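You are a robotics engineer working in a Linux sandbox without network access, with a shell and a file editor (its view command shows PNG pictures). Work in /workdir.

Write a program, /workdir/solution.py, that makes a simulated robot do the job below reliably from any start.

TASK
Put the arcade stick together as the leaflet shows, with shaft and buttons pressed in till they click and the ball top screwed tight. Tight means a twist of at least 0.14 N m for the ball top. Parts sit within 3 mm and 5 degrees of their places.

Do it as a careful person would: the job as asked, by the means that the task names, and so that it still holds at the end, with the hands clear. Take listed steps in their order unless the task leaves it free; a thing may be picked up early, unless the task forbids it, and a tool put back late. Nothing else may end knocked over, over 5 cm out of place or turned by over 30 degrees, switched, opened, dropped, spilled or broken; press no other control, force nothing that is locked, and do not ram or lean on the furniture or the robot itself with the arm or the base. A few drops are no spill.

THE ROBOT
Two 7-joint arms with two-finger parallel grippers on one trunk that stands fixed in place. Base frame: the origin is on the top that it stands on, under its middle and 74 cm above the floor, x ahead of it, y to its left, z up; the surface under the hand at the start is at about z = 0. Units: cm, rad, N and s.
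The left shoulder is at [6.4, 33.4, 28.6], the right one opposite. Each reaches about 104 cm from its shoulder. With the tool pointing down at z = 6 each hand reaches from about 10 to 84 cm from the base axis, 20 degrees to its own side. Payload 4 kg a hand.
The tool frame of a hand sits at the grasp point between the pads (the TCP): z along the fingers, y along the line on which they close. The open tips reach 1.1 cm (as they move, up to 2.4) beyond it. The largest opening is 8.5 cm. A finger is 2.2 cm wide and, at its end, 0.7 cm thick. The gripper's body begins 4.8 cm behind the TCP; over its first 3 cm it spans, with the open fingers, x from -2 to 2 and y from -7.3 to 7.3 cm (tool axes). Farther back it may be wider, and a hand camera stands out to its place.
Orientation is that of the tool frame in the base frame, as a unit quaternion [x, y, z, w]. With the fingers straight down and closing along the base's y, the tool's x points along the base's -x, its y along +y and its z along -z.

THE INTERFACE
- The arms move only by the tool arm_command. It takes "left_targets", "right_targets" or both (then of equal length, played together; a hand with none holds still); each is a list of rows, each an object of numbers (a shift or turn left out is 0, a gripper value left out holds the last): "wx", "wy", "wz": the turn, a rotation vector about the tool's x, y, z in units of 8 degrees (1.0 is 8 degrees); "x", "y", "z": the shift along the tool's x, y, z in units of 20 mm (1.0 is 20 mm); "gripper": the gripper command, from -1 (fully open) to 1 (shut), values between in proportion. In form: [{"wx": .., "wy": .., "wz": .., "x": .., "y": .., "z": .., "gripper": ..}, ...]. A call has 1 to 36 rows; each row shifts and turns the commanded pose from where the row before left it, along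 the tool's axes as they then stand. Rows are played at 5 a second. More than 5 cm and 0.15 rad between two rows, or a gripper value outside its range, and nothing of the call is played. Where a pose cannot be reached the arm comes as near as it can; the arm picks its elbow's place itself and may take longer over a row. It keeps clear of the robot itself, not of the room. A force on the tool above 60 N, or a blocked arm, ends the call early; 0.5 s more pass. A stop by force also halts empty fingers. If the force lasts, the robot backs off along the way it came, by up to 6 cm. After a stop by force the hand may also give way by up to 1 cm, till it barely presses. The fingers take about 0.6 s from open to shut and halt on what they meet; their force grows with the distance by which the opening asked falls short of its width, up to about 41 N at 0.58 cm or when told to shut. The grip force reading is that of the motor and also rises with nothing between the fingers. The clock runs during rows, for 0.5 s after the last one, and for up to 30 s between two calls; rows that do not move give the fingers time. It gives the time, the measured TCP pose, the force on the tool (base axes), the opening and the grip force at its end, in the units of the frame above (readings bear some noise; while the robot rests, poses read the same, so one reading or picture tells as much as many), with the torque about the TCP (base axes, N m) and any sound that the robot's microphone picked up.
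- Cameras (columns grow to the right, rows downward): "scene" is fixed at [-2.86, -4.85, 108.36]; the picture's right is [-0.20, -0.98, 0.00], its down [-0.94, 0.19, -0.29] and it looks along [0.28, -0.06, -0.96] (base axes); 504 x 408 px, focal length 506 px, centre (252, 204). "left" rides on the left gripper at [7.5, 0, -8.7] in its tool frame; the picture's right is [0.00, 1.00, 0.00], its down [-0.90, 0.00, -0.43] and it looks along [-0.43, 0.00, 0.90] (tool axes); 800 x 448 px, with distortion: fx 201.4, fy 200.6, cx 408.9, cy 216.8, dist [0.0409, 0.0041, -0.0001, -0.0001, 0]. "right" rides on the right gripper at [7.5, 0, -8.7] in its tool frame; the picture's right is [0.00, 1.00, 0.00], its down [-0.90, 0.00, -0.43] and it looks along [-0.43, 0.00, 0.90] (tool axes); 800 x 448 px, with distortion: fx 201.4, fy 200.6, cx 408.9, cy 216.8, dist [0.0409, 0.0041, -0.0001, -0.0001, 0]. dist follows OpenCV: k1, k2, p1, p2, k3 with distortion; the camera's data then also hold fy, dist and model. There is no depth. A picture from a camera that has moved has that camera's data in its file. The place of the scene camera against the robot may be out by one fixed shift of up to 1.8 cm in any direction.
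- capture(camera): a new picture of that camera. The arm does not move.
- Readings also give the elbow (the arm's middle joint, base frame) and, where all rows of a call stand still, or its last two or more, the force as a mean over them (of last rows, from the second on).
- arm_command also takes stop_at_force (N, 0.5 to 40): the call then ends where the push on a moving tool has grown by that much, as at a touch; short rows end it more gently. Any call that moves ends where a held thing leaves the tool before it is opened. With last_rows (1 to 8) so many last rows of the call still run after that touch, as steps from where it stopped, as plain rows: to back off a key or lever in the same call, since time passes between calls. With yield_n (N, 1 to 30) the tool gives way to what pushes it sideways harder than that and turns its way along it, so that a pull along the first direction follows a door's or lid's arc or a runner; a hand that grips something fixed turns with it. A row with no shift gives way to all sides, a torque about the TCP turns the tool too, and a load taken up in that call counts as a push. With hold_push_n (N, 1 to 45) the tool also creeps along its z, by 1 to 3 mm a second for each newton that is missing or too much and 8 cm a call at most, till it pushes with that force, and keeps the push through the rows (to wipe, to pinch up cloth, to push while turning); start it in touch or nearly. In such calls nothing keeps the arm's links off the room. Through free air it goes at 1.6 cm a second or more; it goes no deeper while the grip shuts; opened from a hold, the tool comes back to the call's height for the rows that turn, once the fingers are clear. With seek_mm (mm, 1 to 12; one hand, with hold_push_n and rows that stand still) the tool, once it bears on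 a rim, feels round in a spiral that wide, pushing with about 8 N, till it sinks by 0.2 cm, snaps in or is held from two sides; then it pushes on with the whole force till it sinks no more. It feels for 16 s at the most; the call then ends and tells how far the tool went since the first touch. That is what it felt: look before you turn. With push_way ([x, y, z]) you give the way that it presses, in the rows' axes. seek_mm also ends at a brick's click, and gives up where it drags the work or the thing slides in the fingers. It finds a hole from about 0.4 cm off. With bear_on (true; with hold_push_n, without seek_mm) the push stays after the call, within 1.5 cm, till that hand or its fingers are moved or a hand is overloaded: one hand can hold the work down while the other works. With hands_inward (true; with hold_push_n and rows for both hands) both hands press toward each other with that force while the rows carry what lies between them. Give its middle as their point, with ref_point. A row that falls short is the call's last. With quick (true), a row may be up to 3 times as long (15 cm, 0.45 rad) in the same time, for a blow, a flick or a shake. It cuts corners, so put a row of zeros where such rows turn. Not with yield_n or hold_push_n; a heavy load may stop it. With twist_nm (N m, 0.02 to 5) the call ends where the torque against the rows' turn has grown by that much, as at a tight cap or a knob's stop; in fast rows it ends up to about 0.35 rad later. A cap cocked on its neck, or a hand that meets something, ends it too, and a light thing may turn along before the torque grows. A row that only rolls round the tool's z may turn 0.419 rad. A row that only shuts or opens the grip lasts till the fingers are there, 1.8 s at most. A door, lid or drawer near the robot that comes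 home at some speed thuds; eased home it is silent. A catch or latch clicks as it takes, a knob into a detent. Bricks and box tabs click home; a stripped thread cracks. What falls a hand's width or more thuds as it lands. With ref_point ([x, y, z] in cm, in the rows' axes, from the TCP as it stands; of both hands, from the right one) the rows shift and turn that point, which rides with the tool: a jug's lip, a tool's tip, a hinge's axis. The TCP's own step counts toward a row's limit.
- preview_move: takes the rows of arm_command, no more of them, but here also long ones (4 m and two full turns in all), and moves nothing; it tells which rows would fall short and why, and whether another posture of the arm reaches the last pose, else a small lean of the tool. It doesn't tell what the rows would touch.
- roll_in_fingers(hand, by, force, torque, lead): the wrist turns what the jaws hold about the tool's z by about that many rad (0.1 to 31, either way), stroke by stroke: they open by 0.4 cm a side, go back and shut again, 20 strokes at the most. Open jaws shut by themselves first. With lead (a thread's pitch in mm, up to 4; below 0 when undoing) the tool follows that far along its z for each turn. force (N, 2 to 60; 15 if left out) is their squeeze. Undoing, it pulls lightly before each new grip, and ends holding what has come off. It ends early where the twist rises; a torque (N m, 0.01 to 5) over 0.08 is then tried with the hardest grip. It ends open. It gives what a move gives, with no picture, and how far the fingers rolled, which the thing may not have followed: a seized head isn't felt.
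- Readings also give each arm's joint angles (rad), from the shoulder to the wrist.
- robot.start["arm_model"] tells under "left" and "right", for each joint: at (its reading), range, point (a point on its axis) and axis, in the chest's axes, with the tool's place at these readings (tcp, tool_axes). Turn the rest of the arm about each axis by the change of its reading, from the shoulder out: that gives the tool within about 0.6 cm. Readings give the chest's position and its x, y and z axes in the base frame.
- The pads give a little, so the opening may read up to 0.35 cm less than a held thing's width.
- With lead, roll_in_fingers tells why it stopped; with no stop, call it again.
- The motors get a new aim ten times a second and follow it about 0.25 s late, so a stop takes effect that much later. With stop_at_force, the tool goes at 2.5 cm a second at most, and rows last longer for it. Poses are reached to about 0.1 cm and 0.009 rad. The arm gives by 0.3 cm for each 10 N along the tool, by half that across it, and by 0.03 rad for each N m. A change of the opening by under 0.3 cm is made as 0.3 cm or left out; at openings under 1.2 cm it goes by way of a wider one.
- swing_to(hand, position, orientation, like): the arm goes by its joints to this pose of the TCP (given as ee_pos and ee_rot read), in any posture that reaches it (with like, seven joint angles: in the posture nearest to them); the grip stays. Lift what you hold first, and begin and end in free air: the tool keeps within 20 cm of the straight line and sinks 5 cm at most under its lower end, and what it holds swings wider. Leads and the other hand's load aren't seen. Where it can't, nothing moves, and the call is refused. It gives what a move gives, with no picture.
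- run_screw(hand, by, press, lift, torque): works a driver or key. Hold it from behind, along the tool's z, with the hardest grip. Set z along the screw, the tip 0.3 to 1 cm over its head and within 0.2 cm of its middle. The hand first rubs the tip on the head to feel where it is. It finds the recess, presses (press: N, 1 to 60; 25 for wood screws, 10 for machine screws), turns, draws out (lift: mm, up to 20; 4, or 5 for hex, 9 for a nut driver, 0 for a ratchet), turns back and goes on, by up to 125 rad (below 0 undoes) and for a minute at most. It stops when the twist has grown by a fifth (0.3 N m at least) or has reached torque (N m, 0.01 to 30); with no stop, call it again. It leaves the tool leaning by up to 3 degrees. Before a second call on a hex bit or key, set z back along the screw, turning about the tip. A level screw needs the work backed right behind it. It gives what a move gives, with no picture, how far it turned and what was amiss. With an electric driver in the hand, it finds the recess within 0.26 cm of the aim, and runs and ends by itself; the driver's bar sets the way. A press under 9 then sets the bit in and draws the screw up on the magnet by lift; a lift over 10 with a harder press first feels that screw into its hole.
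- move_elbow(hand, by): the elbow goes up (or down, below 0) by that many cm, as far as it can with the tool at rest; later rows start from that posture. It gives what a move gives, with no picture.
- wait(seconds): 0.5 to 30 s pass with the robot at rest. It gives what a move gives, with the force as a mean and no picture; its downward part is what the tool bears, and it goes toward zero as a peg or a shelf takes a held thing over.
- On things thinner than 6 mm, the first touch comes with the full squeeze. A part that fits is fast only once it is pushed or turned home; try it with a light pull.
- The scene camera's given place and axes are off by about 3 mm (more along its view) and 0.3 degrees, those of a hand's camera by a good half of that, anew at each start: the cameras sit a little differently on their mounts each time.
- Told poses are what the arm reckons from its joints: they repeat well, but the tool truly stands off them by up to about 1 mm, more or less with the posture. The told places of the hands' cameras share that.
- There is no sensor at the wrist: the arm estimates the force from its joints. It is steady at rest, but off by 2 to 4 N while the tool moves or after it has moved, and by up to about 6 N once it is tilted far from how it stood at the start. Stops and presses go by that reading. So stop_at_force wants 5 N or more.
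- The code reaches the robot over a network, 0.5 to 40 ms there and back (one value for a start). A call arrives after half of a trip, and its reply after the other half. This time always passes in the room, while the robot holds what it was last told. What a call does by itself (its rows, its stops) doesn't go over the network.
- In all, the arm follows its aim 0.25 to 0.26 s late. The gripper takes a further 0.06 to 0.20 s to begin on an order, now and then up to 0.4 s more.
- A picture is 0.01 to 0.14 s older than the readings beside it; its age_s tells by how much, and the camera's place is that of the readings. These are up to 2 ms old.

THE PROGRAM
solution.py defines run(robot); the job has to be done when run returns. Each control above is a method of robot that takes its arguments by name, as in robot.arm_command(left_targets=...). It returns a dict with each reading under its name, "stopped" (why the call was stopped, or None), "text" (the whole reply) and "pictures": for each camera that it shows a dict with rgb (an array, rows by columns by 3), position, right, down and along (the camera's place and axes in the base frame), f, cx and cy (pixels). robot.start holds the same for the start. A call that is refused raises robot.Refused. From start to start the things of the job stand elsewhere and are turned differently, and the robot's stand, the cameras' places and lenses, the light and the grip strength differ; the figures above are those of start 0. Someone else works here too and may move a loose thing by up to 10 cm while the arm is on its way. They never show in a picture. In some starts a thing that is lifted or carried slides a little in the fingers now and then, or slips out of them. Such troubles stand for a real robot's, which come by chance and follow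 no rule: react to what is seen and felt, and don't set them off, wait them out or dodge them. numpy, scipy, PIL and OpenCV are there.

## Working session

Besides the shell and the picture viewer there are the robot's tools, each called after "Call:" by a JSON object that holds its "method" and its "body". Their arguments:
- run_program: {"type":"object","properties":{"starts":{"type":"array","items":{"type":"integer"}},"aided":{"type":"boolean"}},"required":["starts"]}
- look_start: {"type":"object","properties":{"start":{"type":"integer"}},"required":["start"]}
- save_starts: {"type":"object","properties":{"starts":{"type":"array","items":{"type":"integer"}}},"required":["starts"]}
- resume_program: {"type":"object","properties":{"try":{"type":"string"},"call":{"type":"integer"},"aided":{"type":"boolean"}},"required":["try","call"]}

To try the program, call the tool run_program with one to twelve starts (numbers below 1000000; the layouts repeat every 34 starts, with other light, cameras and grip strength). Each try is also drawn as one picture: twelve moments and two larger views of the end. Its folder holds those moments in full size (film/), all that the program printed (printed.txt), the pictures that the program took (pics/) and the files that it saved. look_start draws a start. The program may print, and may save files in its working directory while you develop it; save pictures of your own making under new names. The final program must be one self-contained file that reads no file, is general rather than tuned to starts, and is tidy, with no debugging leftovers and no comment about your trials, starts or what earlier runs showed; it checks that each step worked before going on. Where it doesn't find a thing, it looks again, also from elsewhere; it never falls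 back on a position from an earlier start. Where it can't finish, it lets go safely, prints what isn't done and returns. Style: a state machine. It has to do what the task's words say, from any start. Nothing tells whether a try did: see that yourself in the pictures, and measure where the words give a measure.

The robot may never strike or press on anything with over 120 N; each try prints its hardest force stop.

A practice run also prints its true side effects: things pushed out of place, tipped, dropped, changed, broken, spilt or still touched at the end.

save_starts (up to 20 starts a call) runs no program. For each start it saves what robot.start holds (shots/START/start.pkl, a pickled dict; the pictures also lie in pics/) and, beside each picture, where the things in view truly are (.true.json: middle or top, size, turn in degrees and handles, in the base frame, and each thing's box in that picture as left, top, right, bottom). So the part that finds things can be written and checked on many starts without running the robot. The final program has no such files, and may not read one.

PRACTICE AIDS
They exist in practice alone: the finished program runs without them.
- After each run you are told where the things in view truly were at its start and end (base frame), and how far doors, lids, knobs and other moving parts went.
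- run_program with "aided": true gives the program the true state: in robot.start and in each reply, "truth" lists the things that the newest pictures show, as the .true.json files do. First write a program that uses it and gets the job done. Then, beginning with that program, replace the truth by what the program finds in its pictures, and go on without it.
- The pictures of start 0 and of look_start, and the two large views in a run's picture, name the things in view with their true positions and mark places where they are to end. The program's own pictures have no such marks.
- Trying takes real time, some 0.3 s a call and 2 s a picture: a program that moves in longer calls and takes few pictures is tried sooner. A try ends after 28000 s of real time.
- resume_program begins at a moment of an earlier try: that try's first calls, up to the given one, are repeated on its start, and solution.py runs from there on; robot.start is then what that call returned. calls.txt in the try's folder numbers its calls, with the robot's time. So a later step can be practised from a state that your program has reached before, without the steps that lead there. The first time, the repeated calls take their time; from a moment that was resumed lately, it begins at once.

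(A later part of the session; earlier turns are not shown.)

View /workdir/runs/017_start0/film.png

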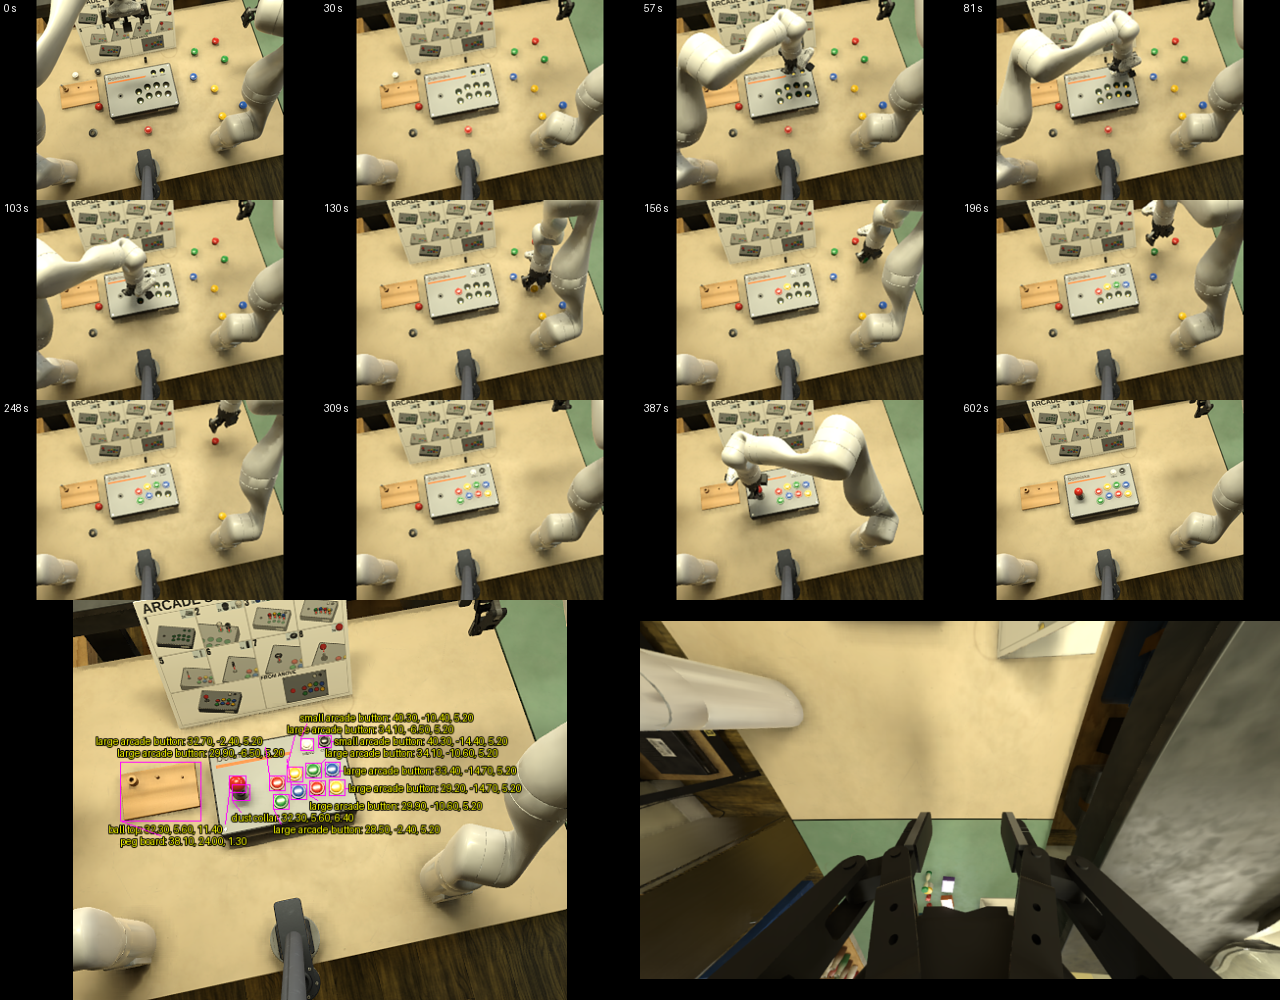

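```bash
cd /workdir; sed -n '/^CHOOSE step 10/,$p' runs/017_start0/log.txt | cut -c1-250 | grep -v capture | sed -E 's/ q\[[^]]*\]//'
```

```text
CHOOSE step 10 call 220 t=306
  221 308.9 arm_ r n11 p[ 47.11 -42.09  34.01] y-89.8/0.0/0.0 F[ 2 -1 -2] g0.00  
    grip left cost 1.3 p[41.75 29.6   7.63] yp[75.  0.] open 3.1
INSPECT step 10 call 221 t=309
  222 310.7 arm_ l n6 p[41.66 29.6  17.52] y74.9/0.1/0.1 F[2 0 3] g3.08  
    identify: None shaft mid[41.77 29.62  4.45] ax[-0. -0.  1.] s0.70~ lever shaft err[ 0.07  0.02 -0.05] tilt 0 (0.02s)
    grip left cost 0.3 p[41.77 29.62  7.63] yp[75.  0.] open 3.1
AIM step 10 call 223 t=311
  224 312.1 arm_ l n3 p[41.72 29.63 11.68] y75.0/0.2/0.1 F[0 0 3] g3.08  
    identify: None shaft mid[41.78 29.54  4.45] ax[0. 0. 1.] s0.67~ lever shaft err[ 0.08 -0.06 -0.05] tilt 0 (0.03s)
    grip left cost 0.3 p[41.78 29.54  7.63] yp[75.  0.] open 3.1
GRASP step 10 call 225 t=312
  226 313.0 arm_ l n1 p[41.72 29.63 11.73] y75.0/0.2/-0.0 F[0 0 3] g3.08  
  227 315.5 arm_ l n10 p[41.78 29.61  7.6 ] y75.0/0.2/-0.0 F[0 0 2] g3.08 {'stop_at_force': 8} 
  228 316.7 arm_ l n1 p[41.77 29.61  7.59] y75.0/0.2/-0.0 F[0 0 3] g0.88  
  229 318.4 arm_ l n6 p[41.74 29.6   9.85] y75.0/0.2/-0.0 F[ 0  0 -1] g0.88 {'stop_at_force': 15} 
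CARRY step 10 call 229 t=318
  230 321.3 arm_ l n11 p[32.18  5.75 14.78] y29.8/0.4/-0.0 F[-1  0  2] g0.88  
ALIGN step 10 call 230 t=321
    find_load: foot [ 0.04 -0.    6.59]->[-0.15 -0.03  6.6 ] slant 0.2->0.7 s0.68 ~ lever shaft err[ 0.07 -0.03 -0.07] tilt 0 (0.01s)
    fit_case: [33.59 -3.59] 270.01 true [33.5, -3.6] -90.0 met 0.99  (0.01s)
    aim [32.29  5.58 11.  ]
INSERT step 10 call 231 t=321
  232 322.6 arm_ l n4 p[32.23  5.57 12.74] y29.9/0.4/-0.0 F[0 0 1] g0.88  
  233 325.0 arm_ l n9 p[32.25  5.61 10.94] y29.9/0.4/-0.0 F[-2  0  1] g0.88 {'stop_at_force': 7} 
PRESS step 10 call 233 t=325
  234 326.3 arm_ l n4 p[32.27  5.63 10.21] y29.9/0.3/-0.2 F[-4  5 23] g0.88 {'hold_push_n': 25} heard: snap
  235 327.6 arm_ l n1 p[32.27  5.64 10.2 ] y29.9/0.4/-0.0 F[-2  1  2] g1.85  
  236 328.8 arm_ l n3 p[32.19  5.57 12.8 ] y29.9/0.4/-0.1 F[ 0  1 -2] g1.85  
CHOOSE step 11 call 236 t=329
    grip left cost 1.1 p[48.75 -7.99  4.53] yp[15.  0.] open 3.6
INSPECT step 11 call 236 t=329
  237 331.5 arm_ l n9 p[48.69 -7.97 14.42] y14.7/-0.1/-0.2 F[-1 -1  2] g3.64  
    identify: black sleeve mid[48.95 -8.27  1.9 ] ax[-0. -0.  1.] s0.69~ shaft sleeve err[ 0.15  0.03 -0.  ] tilt 0 (0.04s)
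    grip left cost 0.5 p[48.95 -8.27  4.53] yp[15.  0.] open 3.6
AIM step 11 call 238 t=332
  239 333.1 arm_ l n4 p[48.82 -8.26  7.43] y14.8/-0.0/0.0 F[1 0 3] g3.64  
    identify: black sleeve mid[48.95 -8.26  1.9 ] ax[-0. -0.  1.] s0.71~ shaft sleeve err[ 0.15  0.04 -0.  ] tilt 0 (0.06s)
    grip left cost 0.5 p[48.95 -8.26  4.53] yp[15.  0.] open 3.6
GRASP step 11 call 240 t=333
  241 334.1 arm_ l n1 p[48.85 -8.25  7.53] y14.8/0.0/-0.1 F[1 0 3] g3.64  
  242 336.0 arm_ l n7 p[48.86 -8.21  4.65] y14.8/-0.0/0.0 F[-1 -1  4] g3.64 {'stop_at_force': 8} 
  243 337.1 arm_ l n1 p[48.85 -8.21  4.64] y14.8/-0.0/0.0 F[-1 -1  4] g1.33  
CARRY step 11 call 243 t=337
  244 339.9 arm_ l n11 p[32.22  5.59 16.91] y14.8/-0.0/0.0 F[-1 -2  1] g1.33  
ALIGN step 11 call 244 t=340
    find_load: foot [-0.08 -0.    4.64]->[-0.12 -0.04  4.67] slant 0.0->0.7 s0.53 ~ shaft sleeve err[ 0.12 -0.02 -0.06] tilt 0 (0.01s)
    fit_case: [33.6  -3.63] 270.02 true [33.5, -3.6] -90.0 met 0.99  (0.01s)
    aim [32.28  5.58 10.57]
INSERT step 11 call 245 t=340
  246 341.1 arm_ l n3 p[32.21  5.57 15.68] y14.7/-0.0/0.0 F[ 0 -1  4] g1.33  
  247 346.0 arm_ l n22 p[32.27  5.61 10.72] y14.8/-0.1/-0.1 F[3 1 3] g1.33 {'stop_at_force': 7} 
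  248 347.1 arm_ l n1 p[32.16  5.62 10.71] y14.8/-0.1/-0.1 F[0 1 1] g2.31  
  249 348.2 arm_ l n3 p[32.2   5.63 13.27] y14.8/-0.2/-0.1 F[2 1 0] g2.31  
CHOOSE step 12 call 249 t=348
  250 351.9 arm_ l n14 p[46.89 42.01 33.96] y90.0/-0.0/0.0 F[0 0 2] g2.31  
    grip right cost 1.9 p[20.3  20.37  2.87] yp[0. 0.] open 4.3
INSPECT step 12 call 250 t=352
  251 356.6 arm_ r n21 p[20.34 20.36 12.85] y-0.2/-0.1/-0.3 F[1 0 0] g4.32  
    identify: black dust collar mid[19.97 20.43  0.55] ax[-0.  0.  1.] s0.93~ dust collar err[-0.03  0.03 -0.05] tilt 0 (0.05s)
    grip right cost 0.3 p[19.97 20.43  2.87] yp[0. 0.] open 4.3
AIM step 12 call 252 t=357
  253 358.7 arm_ r n6 p[19.98 20.37  6.65] y-0.2/-0.1/-0.2 F[2 0 0] g4.32  
    identify: black dust collar mid[19.95 20.44  0.55] ax[-0.  0.  1.] s0.88~ dust collar err[-0.05  0.04 -0.05] tilt 0 (0.07s)
    grip right cost 0.3 p[19.95 20.44  2.87] yp[0. 0.] open 4.3
GRASP step 12 call 254 t=359
  255 359.7 arm_ r n1 p[20.   20.34  6.7 ] y-0.2/-0.1/-0.2 F[2 0 0] g4.32  
  256 362.0 arm_ r n9 p[19.97 20.36  2.78] y-0.2/-0.1/-0.3 F[ 2  1 -2] g4.32 {'stop_at_force': 8} 
  257 363.1 arm_ r n1 p[19.98 20.36  2.8 ] y-0.2/-0.1/-0.3 F[ 2  1 -2] g2.16  
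CARRY step 12 call 257 t=363
  258 365.9 arm_ r n11 p[32.47  5.53 14.94] y-14.8/-0.1/0.2 F[ 1  1 -1] g2.16  
ALIGN step 12 call 258 t=366
    find_load: foot [0.03 0.   2.8 ]->[0.01 0.08 2.75] slant -0.1->0.4 s0.80 ~ dust collar err[-0.02  0.02  0.04] tilt 0 (0.01s)
    fit_case: [33.49 -3.57] 270.13 true [33.5, -3.6] -90.0 met 0.98  (0.01s)
    aim [32.26  5.54  8.65]
INSERT step 12 call 259 t=366
  260 367.1 arm_ r n3 p[32.24  5.46 13.62] y-14.7/0.0/0.1 F[ 2  1 -1] g2.16  
  261 368.0 arm_ r n2 p[32.26  5.59 13.64] y-14.7/0.0/0.2 F[ 2  1 -1] g2.16  
  262 372.9 arm_ r n22 p[32.29  5.58  8.67] y-14.7/-0.1/0.2 F[1 0 0] g2.16 {'stop_at_force': 7} 
  263 373.9 arm_ r n1 p[32.28  5.58  8.67] y-15.2/-0.1/0.2 F[1 0 0] g3.04  
  264 374.8 arm_ r n2 p[32.27  5.56 10.14] y-15.3/0.0/0.2 F[1 1 0] g3.04  
CHOOSE step 13 call 264 t=375
    grip right cost 3.6 p[30.62 16.22  3.17] yp[-90.   0.] open 5.7
INSPECT step 13 call 264 t=375
  265 378.9 arm_ r n17 p[30.64 16.24 13.13] y-89.8/-0.1/-0.1 F[2 0 0] g5.76  
    identify: red ball top mid[30.67 16.25  1.7 ] ax[ 0. -0.  1.] s0.72~ ball top err[-0.03  0.05 -0.  ] tilt 0 (0.03s)
    grip right cost 2.7 p[30.67 16.25  3.17] yp[-90.   0.] open 5.7
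AIM step 13 call 266 t=379
  267 380.8 arm_ r n6 p[30.65 16.3   6.85] y-89.8/-0.1/-0.1 F[ 1 -1 -1] g5.76  
    identify: red ball top mid[30.67 16.27  1.7 ] ax[ 0. -0.  1.] s0.73~ ball top err[-0.03  0.07 -0.  ] tilt 0 (0.04s)
    grip right cost 2.7 p[30.67 16.27  3.17] yp[-90.   0.] open 5.7
GRASP step 13 call 268 t=381
  269 381.7 arm_ r n1 p[30.65 16.29  6.87] y-89.8/-0.1/-0.1 F[ 1 -1 -1] g5.76  
  270 384.0 arm_ r n9 p[30.71 16.29  3.11] y-89.8/-0.1/-0.1 F[2 1 0] g5.76 {'stop_at_force': 8} 
  271 385.1 arm_ r n1 p[30.74 16.3   3.27] y-89.8/0.1/0.2 F[3 1 2] g3.48  
CARRY step 13 call 271 t=385
  272 387.5 arm_ r n9 p[32.29  5.65 15.38] y-105.0/0.1/-0.2 F[ 2 -1 -2] g3.48  
ALIGN step 13 call 272 t=388
    find_load: foot [-0.03 -0.    3.27]->[-0.16 -0.05  3.33] slant 0.1->0.1 s0.85 ~ ball top err[ 0.    0.02 -0.05] tilt 0 (0.00s)
    fit_case: [33.47 -3.5 ] 270.08 true [33.5, -3.6] -90.0 met 1.00  (0.01s)
    aim [32.35  5.83 13.43]
INSERT step 13 call 273 t=388
  274 388.7 arm_ r n3 p[32.33  5.81 14.21] y-105.0/0.1/-0.2 F[ 1  0 -1] g3.48  
  275 390.2 arm_ r n5 p[32.36  5.8  13.61] y-105.0/0.1/-0.2 F[2 0 0] g3.48 {'stop_at_force': 7} stopped in row 5 (right hand): the force on the tool changed by as much as was asked; the commanded pose now lies on
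SCREW step 13 call 275 t=390
  276 455.2 roll r n0 p[32.29  5.56 13.49] y24.7/-0.0/-0.5 F[2 0 0] g4.97 {'by': 20, 'force': 20, 'torque': 0.35, 'lead': 1.0} fingers rolled: 16.581 | strokes: 6
  277 515.4 roll r n0 p[32.34  5.6  13.41] y24.6/0.3/0.1 F[ 3  1 -1] g5.08 {'by': 20, 'force': 20, 'torque': 0.35, 'lead': 1.0} fingers rolled: 12.566 | strokes: 5
  278 583.0 roll r n0 p[32.3   5.55 13.25] y170.5/-0.2/-0.6 F[ 1  1 -3] g5.12 {'by': 20, 'force': 20, 'torque': 0.35, 'lead': 1.0} fingers rolled: 9.913 | strokes: 6 | stopped: the twist at the wrist rose to the 
  279 595.1 roll r n0 p[32.35  5.53 13.27] y160.2/-0.4/-0.8 F[ 1  0 -3] g5.08 {'by': 20, 'force': 20, 'torque': 0.35, 'lead': 1.0} fingers rolled: 0.14 | strokes: 2 | stopped: the twist at the wrist rose to the t
  280 596.0 arm_ r n1 p[32.34  5.53 13.26] y160.2/-0.4/-0.8 F[ 1  0 -3] g5.49  
  281 597.3 arm_ r n4 p[32.39  5.53 18.3 ] y160.2/-0.4/-0.8 F[ 3  0 -1] g5.49  
FINISH step 14 call 281 t=597
  282 601.5 arm_ r n18 p[ 47.13 -41.9   34.06] y-89.7/-0.0/0.2 F[ 2  0 -2] g5.49  
```

```bash
cd /workdir; cat > dev/lg.sh <<'E'
#!/bin/bash
# lg.sh RUN FROM TO : log between first lines matching FROM and TO
sed -n "/$2/,/$3/p" /workdir/runs/$1/log.txt | grep -v ' capture ' | sed -E 's/ q\[[^]]*\]//; s/\{.stop_at_force.: ([0-9]+)\}/sf\1/; s/the force on the tool changed.*//; s/arm_ //; s/ +/ /g' | cut -c1-${4:-200}
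E
chmod +x dev/lg.sh; dev/lg.sh 017_start1 '^CHOOSE step 4' '^CHOOSE step 5' | head -70; dev/lg.sh 017_start1 '^CHOOSE step 8' '^GRASP step 8' 420| grep -v -E '^ [0-9]+ '; grep -h -E "identify|find_load" runs/017_start*/log.txt | sed -E 's/mid\[[^]]*\] ax\[[^]]*\]//; s/ +/ /g' | cut -c1-130 | head -90
```

```text
CHOOSE step 4 call 102 t=152
 grip right cost 2.7 p[ 26.04 -48.36 3.87] yp[105. -15.] open 5.6
INSPECT step 4 call 102 t=152
 103 155.2 r n12 p[ 25.92 -48.43 13.83] y104.6/-15.0/-0.2 F[1 2 0] g5.59 
 identify: green large button mid[ 25.85 -48.22 1.4 ] ax[ 0. -0. 1.] s0.70~ large arcade button err[-0.05 0.08 -0. ] tilt 0 (0.02s)
 grip right cost 2.1 p[ 25.96 -48.65 3.87] yp[105. -15.] open 5.6
AIM step 4 call 104 t=155
 105 156.8 r n4 p[ 25.94 -48.64 6.61] y104.7/-15.1/-0.1 F[0 0 1] g5.59 
 identify: green large button mid[ 25.31 -47.64 1.4 ] ax[ 0. -0. 1.] s0.08~ large arcade button err[ 3.71 4.56 -0. ] tilt 0 (0.15s)
 grip right cost 2.1 p[ 25.96 -48.65 3.87] yp[105. -15.] open 5.6
CHOOSE step 4 call 106 t=157
 grip right cost 14.2 p[ 16.5 -37.83 3.7 ] yp[135. -30.] open 5.6
INSPECT step 4 call 106 t=157
 107 159.2 r n8 p[ 16.46 -37.83 13.66] y134.8/-29.8/0.1 F[ 0 0 -1] g5.59 
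 identify: green large button mid[ 15.88 -37.48 1.4 ] ax[0. 0. 1.] s0.70~ large arcade button err[0.08 0.12 0. ] tilt 0 (0.02s)
 grip right cost 13.6 p[ 16.49 -38.09 3.7 ] yp[135. -30.] open 5.6
AIM step 4 call 108 t=159
 109 160.7 r n4 p[ 16.48 -38.05 6.69] y135.2/-30.0/0.1 F[-1 2 0] g5.59 
 identify: green large button mid[ 15.9 -37.48 1.4 ] ax[0. 0. 1.] s0.66~ large arcade button err[ 0.1 0.12 -0. ] tilt 0 (0.02s)
 grip right cost 13.6 p[ 16.51 -38.09 3.7 ] yp[135. -30.] open 5.6
GRASP step 4 call 110 t=161
 111 161.6 r n1 p[ 16.49 -38.07 6.73] y135.1/-29.9/0.1 F[-1 2 0] g5.59 
 112 163.7 r n8 p[ 16.47 -38.07 3.6 ] y135.1/-30.0/0.1 F[0 1 2] g5.59 sf8 
 113 165.1 r n1 p[ 16.46 -38.07 3.62] y135.1/-30.0/0.1 F[-1 1 2] g3.31 
CARRY step 4 call 113 t=165
SET_DOWN step 4 call 113 t=165
 114 168.1 r n12 p[ 33.01 -50.52 5.08] y135.1/-30.0/0.1 F[0 2 0] g3.31 
 115 170.0 r n7 p[ 33. -50.61 3.62] y135.1/-30.0/0.1 F[-1 3 4] g3.31 sf6 
 116 171.2 r n1 p[ 32.99 -50.57 3.5 ] y135.1/-30.0/0.1 F[-2 3 1] g4.27 
 117 172.1 r n2 p[ 33.06 -50.58 5.43] y135.1/-29.9/0.1 F[ 0 2 -1] g4.27 
CHOOSE step 4 call 117 t=172
 grip right cost 1.6 p[ 32.42 -50.04 3.93] yp[135. 0.] open 5.6
INSPECT step 4 call 117 t=172
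 118 174.6 r n9 p[ 32.41 -50.04 13.83] y135.0/-0.1/-0.1 F[ 1 1 -1] g5.69 
 identify: green large button mid[ 32.48 -49.88 1.4 ] ax[-0. -0. 1.] s0.78~ large arcade button err[ 0.08 0.12 -0. ] tilt 0 (0.02s)
 grip right cost 1.0 p[ 32.48 -49.88 3.93] yp[135. 0.] open 5.6
AIM step 4 call 119 t=175
 120 176.1 r n4 p[ 32.41 -49.91 6.37] y135.0/0.1/-0.0 F[1 0 0] g5.69 
 identify: green large button mid[ 32.45 -49.87 1.4 ] ax[-0. 0. 1.] s0.66~ large arcade button err[0.05 0.13 0. ] tilt 0 (0.02s)
 grip right cost 1.0 p[ 32.45 -49.87 3.93] yp[135. 0.] open 5.6
GRASP step 4 call 121 t=176
 122 177.0 r n1 p[ 32.45 -49.9 6.46] y135.0/0.3/0.0 F[1 0 0] g5.69 
 123 178.9 r n7 p[ 32.42 -49.87 3.9 ] y135.0/0.1/-0.0 F[ 1 0 -1] g5.69 sf8 
 124 180.5 r n1 p[ 32.42 -49.86 3.9 ] y135.0/0.1/-0.0 F[ 1 0 -1] g3.31 
CARRY step 4 call 124 t=180
 125 183.7 r n13 p[ 34.14 -20.5 12.06] y-165.1/0.4/-0.2 F[ 0 -1 -1] g3.31 
ALIGN step 4 call 125 t=184
 find_load: foot [ 0.02 -0. 3.9 ]->[ 0.21 -0.09 3.86] slant 0.1->-0.7 s0.62 ~ large arcade button err[0.12 0.15 0.1 ] tilt 0 (0.01s)
 fit_case: [ 33.59 -13.45] 269.76 true [33.5, -13.6] -90.0 met 0.86 (0.01s)
 aim [ 33.96 -20.61 9.06]
INSERT step 4 call 126 t=184
 127 185.1 r n4 p[ 33.96 -20.65 9.91] y-165.2/-0.1/-0.0 F[1 1 2] g3.31 
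 128 186.6 r n5 p[ 33.99 -20.62 9.05] y-165.2/-0.1/-0.0 F[1 1 1] g3.31 sf7 
PRESS step 4 call 128 t=187
 129 187.5 r n1 p[ 33.96 -20.64 9.09] y-165.2/-0.1/-0.0 F[0 1 1] g4.27 
 130 188.4 r n2 p[ 33.93 -20.62 11.2 ] y-165.2/0.0/0.0 F[ 0 1 -3] g4.27 
 131 189.9 r n2 p[ 34.2 -20.45 10.69] y-165.2/-0.1/-0.0 F[0 0 0] g0.00 
 132 191.2 r n4 p[ 34.14 -20.47 9.28] y-165.2/-0.1/-0.0 F[1 3 0] g0.00 sf8 
 133 192.6 r n4 p[ 34.17 -20.49 9.02] y-165.2/0.0/0.0 F[-3 0 24] g0.00 {'hold_push_n': 25} heard: snap
 134 193.7 r n3 p[ 34.22 -20.44 11.01] y-165.2/0.0/0.0 F[ 1 0 -2] g0.00 
CHOOSE step 5 call 134 t=194
CHOOSE step 8 call 185 t=259
 grip left cost 2.0 p[ 17.68 -13.77 3.93] yp[0. 0.] open 5.6
INSPECT step 8 call 187 t=263
 identify: red large button mid[ 17.87 -13.94 1.4 ] ax[-0. 0. 1.] s0.58~ large arcade button err[ 0.17 0.16 -0. ] tilt 0 (0.03s)
 grip left cost 0.5 p[ 17.87 -13.94 3.93] yp[0. 0.] open 5.6
AIM step 8 call 189 t=268
 identify: red ball top mid[ 18.13 -13.97 1.7 ] ax[ 0. -0. 1.] s0.58~ large arcade button err[0.43 0.13 0.3 ] tilt 0 (0.04s)
 grip left cost 0.5 p[ 17.87 -13.94 3.93] yp[0. 0.] open 5.6
CHOOSE step 8 call 191 t=269
 grip left cost 1.3 p[32.62 14.98 4.93] yp[45. 0.] open 5.6
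INSPECT step 8 call 191 t=269
 identify: red large button mid[32.58 15. 2.4 ] ax[-0. 0. 1.] s0.74~ ball top err[ 0.08 0. -0.3 ] tilt 0 (0.03s)
 grip left cost 0.9 p[32.58 15. 4.93] yp[45. 0.] open 5.6
AIM step 8 call 193 t=272
 identify: red ball top mid[32.51 15.04 2.7 ] ax[ 0. -0. 1.] s0.70~ ball top err[ 0.01 0.04 -0. ] tilt 0 (0.04s)
 grip left cost 0.9 p[32.58 15. 4.93] yp[45. 0.] open 5.6
CHOOSE step 8 call 195 t=274
 grip left cost 0.9 p[32.58 15. 4.93] yp[45. 0.] open 5.6
SURVEY step 8 call 195 t=274
 fit_case: [ 33.66 -13.56] 269.91 true [33.5, -13.6] -90.0 met 0.94 (0.01s)
 parts: red large button [ 18. -14.] 2.8; red ball top [32. 15.] 2.0; black dust collar [50. 22.] 2.0; black sleeve [46. 13.] 1.8; yellow large button [ 47. -33.] 1.7; None shaft [40. 23.] 0.4
CHOOSE step 8 call 211 t=302
 grip left cost 1.2 p[ 17.69 -13.89 3.93] yp[0. 0.] open 5.6
INSPECT step 8 call 211 t=302
 identify: red large button mid[ 18.07 -13.95 1.4 ] ax[0. 0. 1.] s0.67~ large arcade button err[ 0.37 0.15 -0. ] tilt 0 (0.03s)
 grip left cost 0.6 p[ 18.07 -13.95 3.93] yp[0. 0.] open 5.6
AIM step 8 call 213 t=309
 identify: red large button mid[ 18.05 -13.99 1.4 ] ax[-0. 0. 1.] s0.62~ large arcade button err[0.35 0.11 0. ] tilt 0 (0.04s)
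 grip left cost 0.6 p[ 18.05 -13.99 3.93] yp[0. 0.] open 5.6
GRASP step 8 call 215 t=310
 identify: white small button s0.69~ small arcade button err[ 0.1 0.15 -0. ] tilt 0 (0.02s)
 identify: white small button s0.62~ small arcade button err[0.08 0.16 0. ] tilt 0 (0.02s)
 find_load: foot [-0.01 0. 3.92]->[ 0.06 -0.02 3.89] slant 0.2->-0.4 s0.61 ~ small arcade button err[ 0.01 0.01 -0.03] tilt 0 (0.0
 identify: black small button s0.72~ small arcade button err[0.16 0.09 0. ] tilt 0 (0.05s)
 identify: black small button s0.68~ small arcade button err[0.14 0.11 0. ] tilt 0 (0.06s)
 find_load: foot [-0.06 -0. 4.06]->[0.03 0.01 3.99] slant 0.1->-0.4 s0.71 ~ small arcade button err[0.02 0.07 0.08] tilt 0 (0.01s)
 identify: red large button s0.60~ large arcade button err[-0.05 0.02 -0. ] tilt 0 (0.03s)
 identify: red large button s0.61~ large arcade button err[0.06 0.03 0. ] tilt 0 (0.04s)
 find_load: foot [ 0.04 -0. 3.93]->[0.11 0. 3.81] slant 0.1->-0.5 s0.75 ~ large arcade button err[ 0.01 -0. 0.15] tilt 0 (0.01s)
 identify: yellow large button s0.76~ large arcade button err[-0.08 0.14 0. ] tilt 0 (0.02s)
 identify: yellow large button s0.71~ large arcade button err[-0.06 0.14 0. ] tilt 0 (0.02s)
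 find_load: foot [0.53 0. 3.78]->[ 0.71 -0.08 3.71] slant -14.8->-15.1 s0.67 ~ large arcade button err[-0.04 0.2 -0.05] tilt 0 (0.
 identify: green large button s0.77~ large arcade button err[-0.15 0.1 -0. ] tilt 0 (0.02s)
 identify: green large button s0.69~ large arcade button err[-0.15 0.12 -0. ] tilt 0 (0.03s)
 find_load: foot [0.02 0. 3.91]->[0.09 0.04 3.88] slant 0.0->0.1 s0.48 ~ large arcade button err[-0.03 0.02 0.07] tilt 0 (0.01s)
 identify: blue large button s0.71~ large arcade button err[-0.06 0.17 0. ] tilt 0 (0.02s)
 identify: blue large button s0.69~ large arcade button err[-0.04 0.14 0. ] tilt 0 (0.02s)
 find_load: foot [ 0.49 -0. 3.78]->[ 0.68 -0.08 3.74] slant -15.2->-15.3 s0.70 ~ large arcade button err[-0.05 0.12 0.03] tilt 0 (
 identify: green large button s0.79~ large arcade button err[-0.12 0.09 -0. ] tilt 0 (0.02s)
 identify: green large button s0.67~ large arcade button err[-0.1 0.1 -0. ] tilt 0 (0.02s)
 find_load: foot [0.01 0. 3.97]->[ 0.17 -0.05 3.86] slant -0.2->-0.6 s0.70 ~ large arcade button err[-0.07 0.19 0.16] tilt 0 (0.01
 identify: blue large button s0.74~ large arcade button err[-0.12 0.07 -0. ] tilt 0 (0.02s)
 identify: blue large button s0.68~ large arcade button err[-0.12 0.05 0. ] tilt 0 (0.02s)
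 find_load: foot [0.04 0. 4.02]->[ 0.18 -0.04 3.93] slant -0.4->-0.7 s0.59 ~ large arcade button err[-0.05 0.09 0.03] tilt 0 (0.01
 identify: red ball top s0.73~ ball top err[-0.08 0.02 -0. ] tilt 0 (0.03s)
 identify: red large button s0.75~ large arcade button err[-0.07 0.13 -0. ] tilt 0 (0.03s)
 identify: red large button s0.72~ large arcade button err[-0.06 0.14 0. ] tilt 0 (0.04s)
 find_load: foot [-0.13 -0. 3.98]->[ 0.07 -0.04 3.88] slant -0.1->-0.5 s0.68 ~ large arcade button err[-0.05 0.15 0.06] tilt 0 (0.
 identify: yellow large button s0.72~ large arcade button err[0.04 0.17 0. ] tilt 0 (0.02s)
 identify: yellow large button s0.72~ large arcade button err[0.04 0.16 0. ] tilt 0 (0.02s)
 identify: yellow large button s0.76~ large arcade button err[-0.04 0.09 -0. ] tilt 0 (0.02s)
 identify: yellow large button s0.66~ large arcade button err[-0.02 0.08 0. ] tilt 0 (0.02s)
 find_load: foot [0.13 0. 3.97]->[ 0.26 -0.08 3.83] slant -0.2->-0.7 s0.60 ~ large arcade button err[-0.05 0.12 0.1 ] tilt 1 (0.01
 identify: None shaft s0.70~ lever shaft err[ 0.07 0.02 -0.05] tilt 0 (0.02s)
 identify: None shaft s0.67~ lever shaft err[ 0.08 -0.06 -0.05] tilt 0 (0.03s)
 find_load: foot [ 0.04 -0. 6.59]->[-0.15 -0.03 6.6 ] slant 0.2->0.7 s0.68 ~ lever shaft err[ 0.07 -0.03 -0.07] tilt 0 (0.01s)
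 identify: black sleeve s0.69~ shaft sleeve err[ 0.15 0.03 -0. ] tilt 0 (0.04s)
 identify: black sleeve s0.71~ shaft sleeve err[ 0.15 0.04 -0. ] tilt 0 (0.06s)
 find_load: foot [-0.08 -0. 4.64]->[-0.12 -0.04 4.67] slant 0.0->0.7 s0.53 ~ shaft sleeve err[ 0.12 -0.02 -0.06] tilt 0 (0.01s)
 identify: black dust collar s0.93~ dust collar err[-0.03 0.03 -0.05] tilt 0 (0.05s)
 identify: black dust collar s0.88~ dust collar err[-0.05 0.04 -0.05] tilt 0 (0.07s)
 find_load: foot [0.03 0. 2.8 ]->[0.01 0.08 2.75] slant -0.1->0.4 s0.80 ~ dust collar err[-0.02 0.02 0.04] tilt 0 (0.01s)
 identify: red ball top s0.72~ ball top err[-0.03 0.05 -0. ] tilt 0 (0.03s)
 identify: red ball top s0.73~ ball top err[-0.03 0.07 -0. ] tilt 0 (0.04s)
 find_load: foot [-0.03 -0. 3.27]->[-0.16 -0.05 3.33] slant 0.1->0.1 s0.85 ~ ball top err[ 0. 0.02 -0.05] tilt 0 (0.00s)
 identify: white small button s0.65~ small arcade button err[ 0.2 0.09 -0. ] tilt 0 (0.02s)
 identify: white small button s0.61~ small arcade button err[0.14 0.12 0. ] tilt 0 (0.02s)
 find_load: foot [0.01 0. 4.07]->[0.17 0.01 4.01] slant -0.1->-1.0 s0.58 ~ small arcade button err[0.09 0.09 0.03] tilt 0 (0.01s)
 identify: black small button s0.72~ small arcade button err[0.03 0.05 0. ] tilt 0 (0.05s)
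 identify: black small button s0.68~ small arcade button err[0.03 0.06 0. ] tilt 0 (0.07s)
 find_load: foot [ 0.01 -0. 3.95]->[0.14 0.01 3.93] slant -0.1->-0.4 s0.67 ~ small arcade button err[0. 0.13 0.01] tilt 0 (0.01s)
 identify: red large button s0.78~ large arcade button err[ 0.01 0.1 -0. ] tilt 0 (0.03s)
 identify: red large button s0.69~ large arcade button err[-0.01 0.12 -0. ] tilt 0 (0.04s)
 find_load: foot [-0.02 -0. 3.93]->[0.03 0.04 3.84] slant -0.1->-0.4 s0.66 ~ large arcade button err[-0.04 0.17 0.06] tilt 0 (0.01
 identify: yellow large button s0.76~ large arcade button err[0.04 0.19 0. ] tilt 0 (0.02s)
 identify: yellow large button s0.68~ large arcade button err[0.04 0.15 0. ] tilt 0 (0.03s)
 find_load: foot [0.66 0. 3.85]->[ 0.74 -0.13 3.8 ] slant -15.2->-15.7 s0.74 ~ large arcade button err[0.15 0.13 0.02] tilt 0 (0.0
 identify: green large button s0.70~ large arcade button err[-0.05 0.08 -0. ] tilt 0 (0.02s)
 identify: green large button s0.08~ large arcade button err[ 3.71 4.56 -0. ] tilt 0 (0.15s)
 identify: green large button s0.70~ large arcade button err[0.08 0.12 0. ] tilt 0 (0.02s)
 identify: green large button s0.66~ large arcade button err[ 0.1 0.12 -0. ] tilt 0 (0.02s)
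 identify: green large button s0.78~ large arcade button err[ 0.08 0.12 -0. ] tilt 0 (0.02s)
 identify: green large button s0.66~ large arcade button err[0.05 0.13 0. ] tilt 0 (0.02s)
 find_load: foot [ 0.02 -0. 3.9 ]->[ 0.21 -0.09 3.86] slant 0.1->-0.7 s0.62 ~ large arcade button err[0.12 0.15 0.1 ] tilt 0 (0.01
 identify: blue large button s0.77~ large arcade button err[-0.05 0.1 -0. ] tilt 0 (0.02s)
 identify: blue large button s0.70~ large arcade button err[-0.03 0.11 0. ] tilt 0 (0.02s)
 find_load: foot [ 0.04 -0. 3.95]->[ 0.25 -0.1 3.89] slant -0.2->-0.8 s0.64 ~ large arcade button err[0.05 0.17 0.02] tilt 0 (0.01
 identify: green large button s0.75~ large arcade button err[ 0.06 0.1 -0. ] tilt 0 (0.02s)
 identify: green large button s0.67~ large arcade button err[ 0.09 0.07 -0. ] tilt 0 (0.03s)
 find_load: foot [ 0.36 -0. 3.89]->[ 0.62 -0.09 3.82] slant -9.9->-10.7 s0.63 ~ large arcade button err[0.07 0.18 0.07] tilt 0 (0.
 identify: blue large button s0.76~ large arcade button err[-0.04 0.18 -0. ] tilt 0 (0.02s)
 identify: blue large button s0.66~ large arcade button err[-0.04 0.17 0. ] tilt 0 (0.02s)
 find_load: foot [0.05 0. 3.98]->[ 0.2 -0.11 3.88] slant -0.2->-0.9 s0.68 ~ large arcade button err[0.03 0.21 0.05] tilt 1 (0.01s)
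 identify: red large button s0.58~ large arcade button err[ 0.17 0.16 -0. ] tilt 0 (0.03s)
 identify: red ball top s0.58~ large arcade button err[0.43 0.13 0.3 ] tilt 0 (0.04s)
 identify: red large button s0.74~ ball top err[ 0.08 0. -0.3 ] tilt 0 (0.03s)
 identify: red ball top s0.70~ ball top err[ 0.01 0.04 -0. ] tilt 0 (0.04s)
 identify: red large button s0.67~ large arcade button err[ 0.37 0.15 -0. ] tilt 0 (0.03s)
 identify: red large button s0.62~ large arcade button err[0.35 0.11 0. ] tilt 0 (0.04s)
 find_load: foot [ 0. -0. 3.96]->[0.21 0.04 3.88] slant 0.0->-0.4 s0.70 ~ large arcade button err[0.11 0.04 0.12] tilt 0 (0.01s)
 identify: yellow large button s0.69~ large arcade button err[ 0.05 0.01 -0. ] tilt 0 (0.02s)
 identify: yellow large button s0.66~ large arcade button err[0.01 0.03 0. ] tilt 0 (0.02s)
 find_load: foot [0.02 0. 3.93]->[0.08 0.01 3.83] slant -0.2->-0.7 s0.60 ~ large arcade button err[0. 0.2 0.07] tilt 0 (0.01s)
 identify: None shaft s0.71~ lever shaft err[ 0. -0. -0.05] tilt 0 (0.02s)
 identify: None shaft s0.67~ lever shaft err[-0.07 -0.08 -0.05] tilt 0 (0.02s)
 find_load: foot [-0.03 -0. 6.63]->[-0.21 -0.02 6.64] slant 0.1->0.8 s0.63 ~ lever shaft err[ 0.11 0.09 -0.08] tilt 1 (0.01s)
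 identify: black sleeve s0.69~ shaft sleeve err[ 0.02 0.16 -0. ] tilt 0 (0.05s)
 identify: black sleeve s0.71~ shaft sleeve err[ 0.03 0.16 -0. ] tilt 0 (0.07s)
 find_load: foot [-0.02 0. 4.64]->[-0.07 0.01 4.67] slant 0.1->0.9 s0.52 ~ shaft sleeve err[ 0.12 0.16 -0.03] tilt 0 (0.01s)
 identify: black dust collar s0.91~ dust collar err[ 0. 0.09 -0.05] tilt 0 (0.04s)
```

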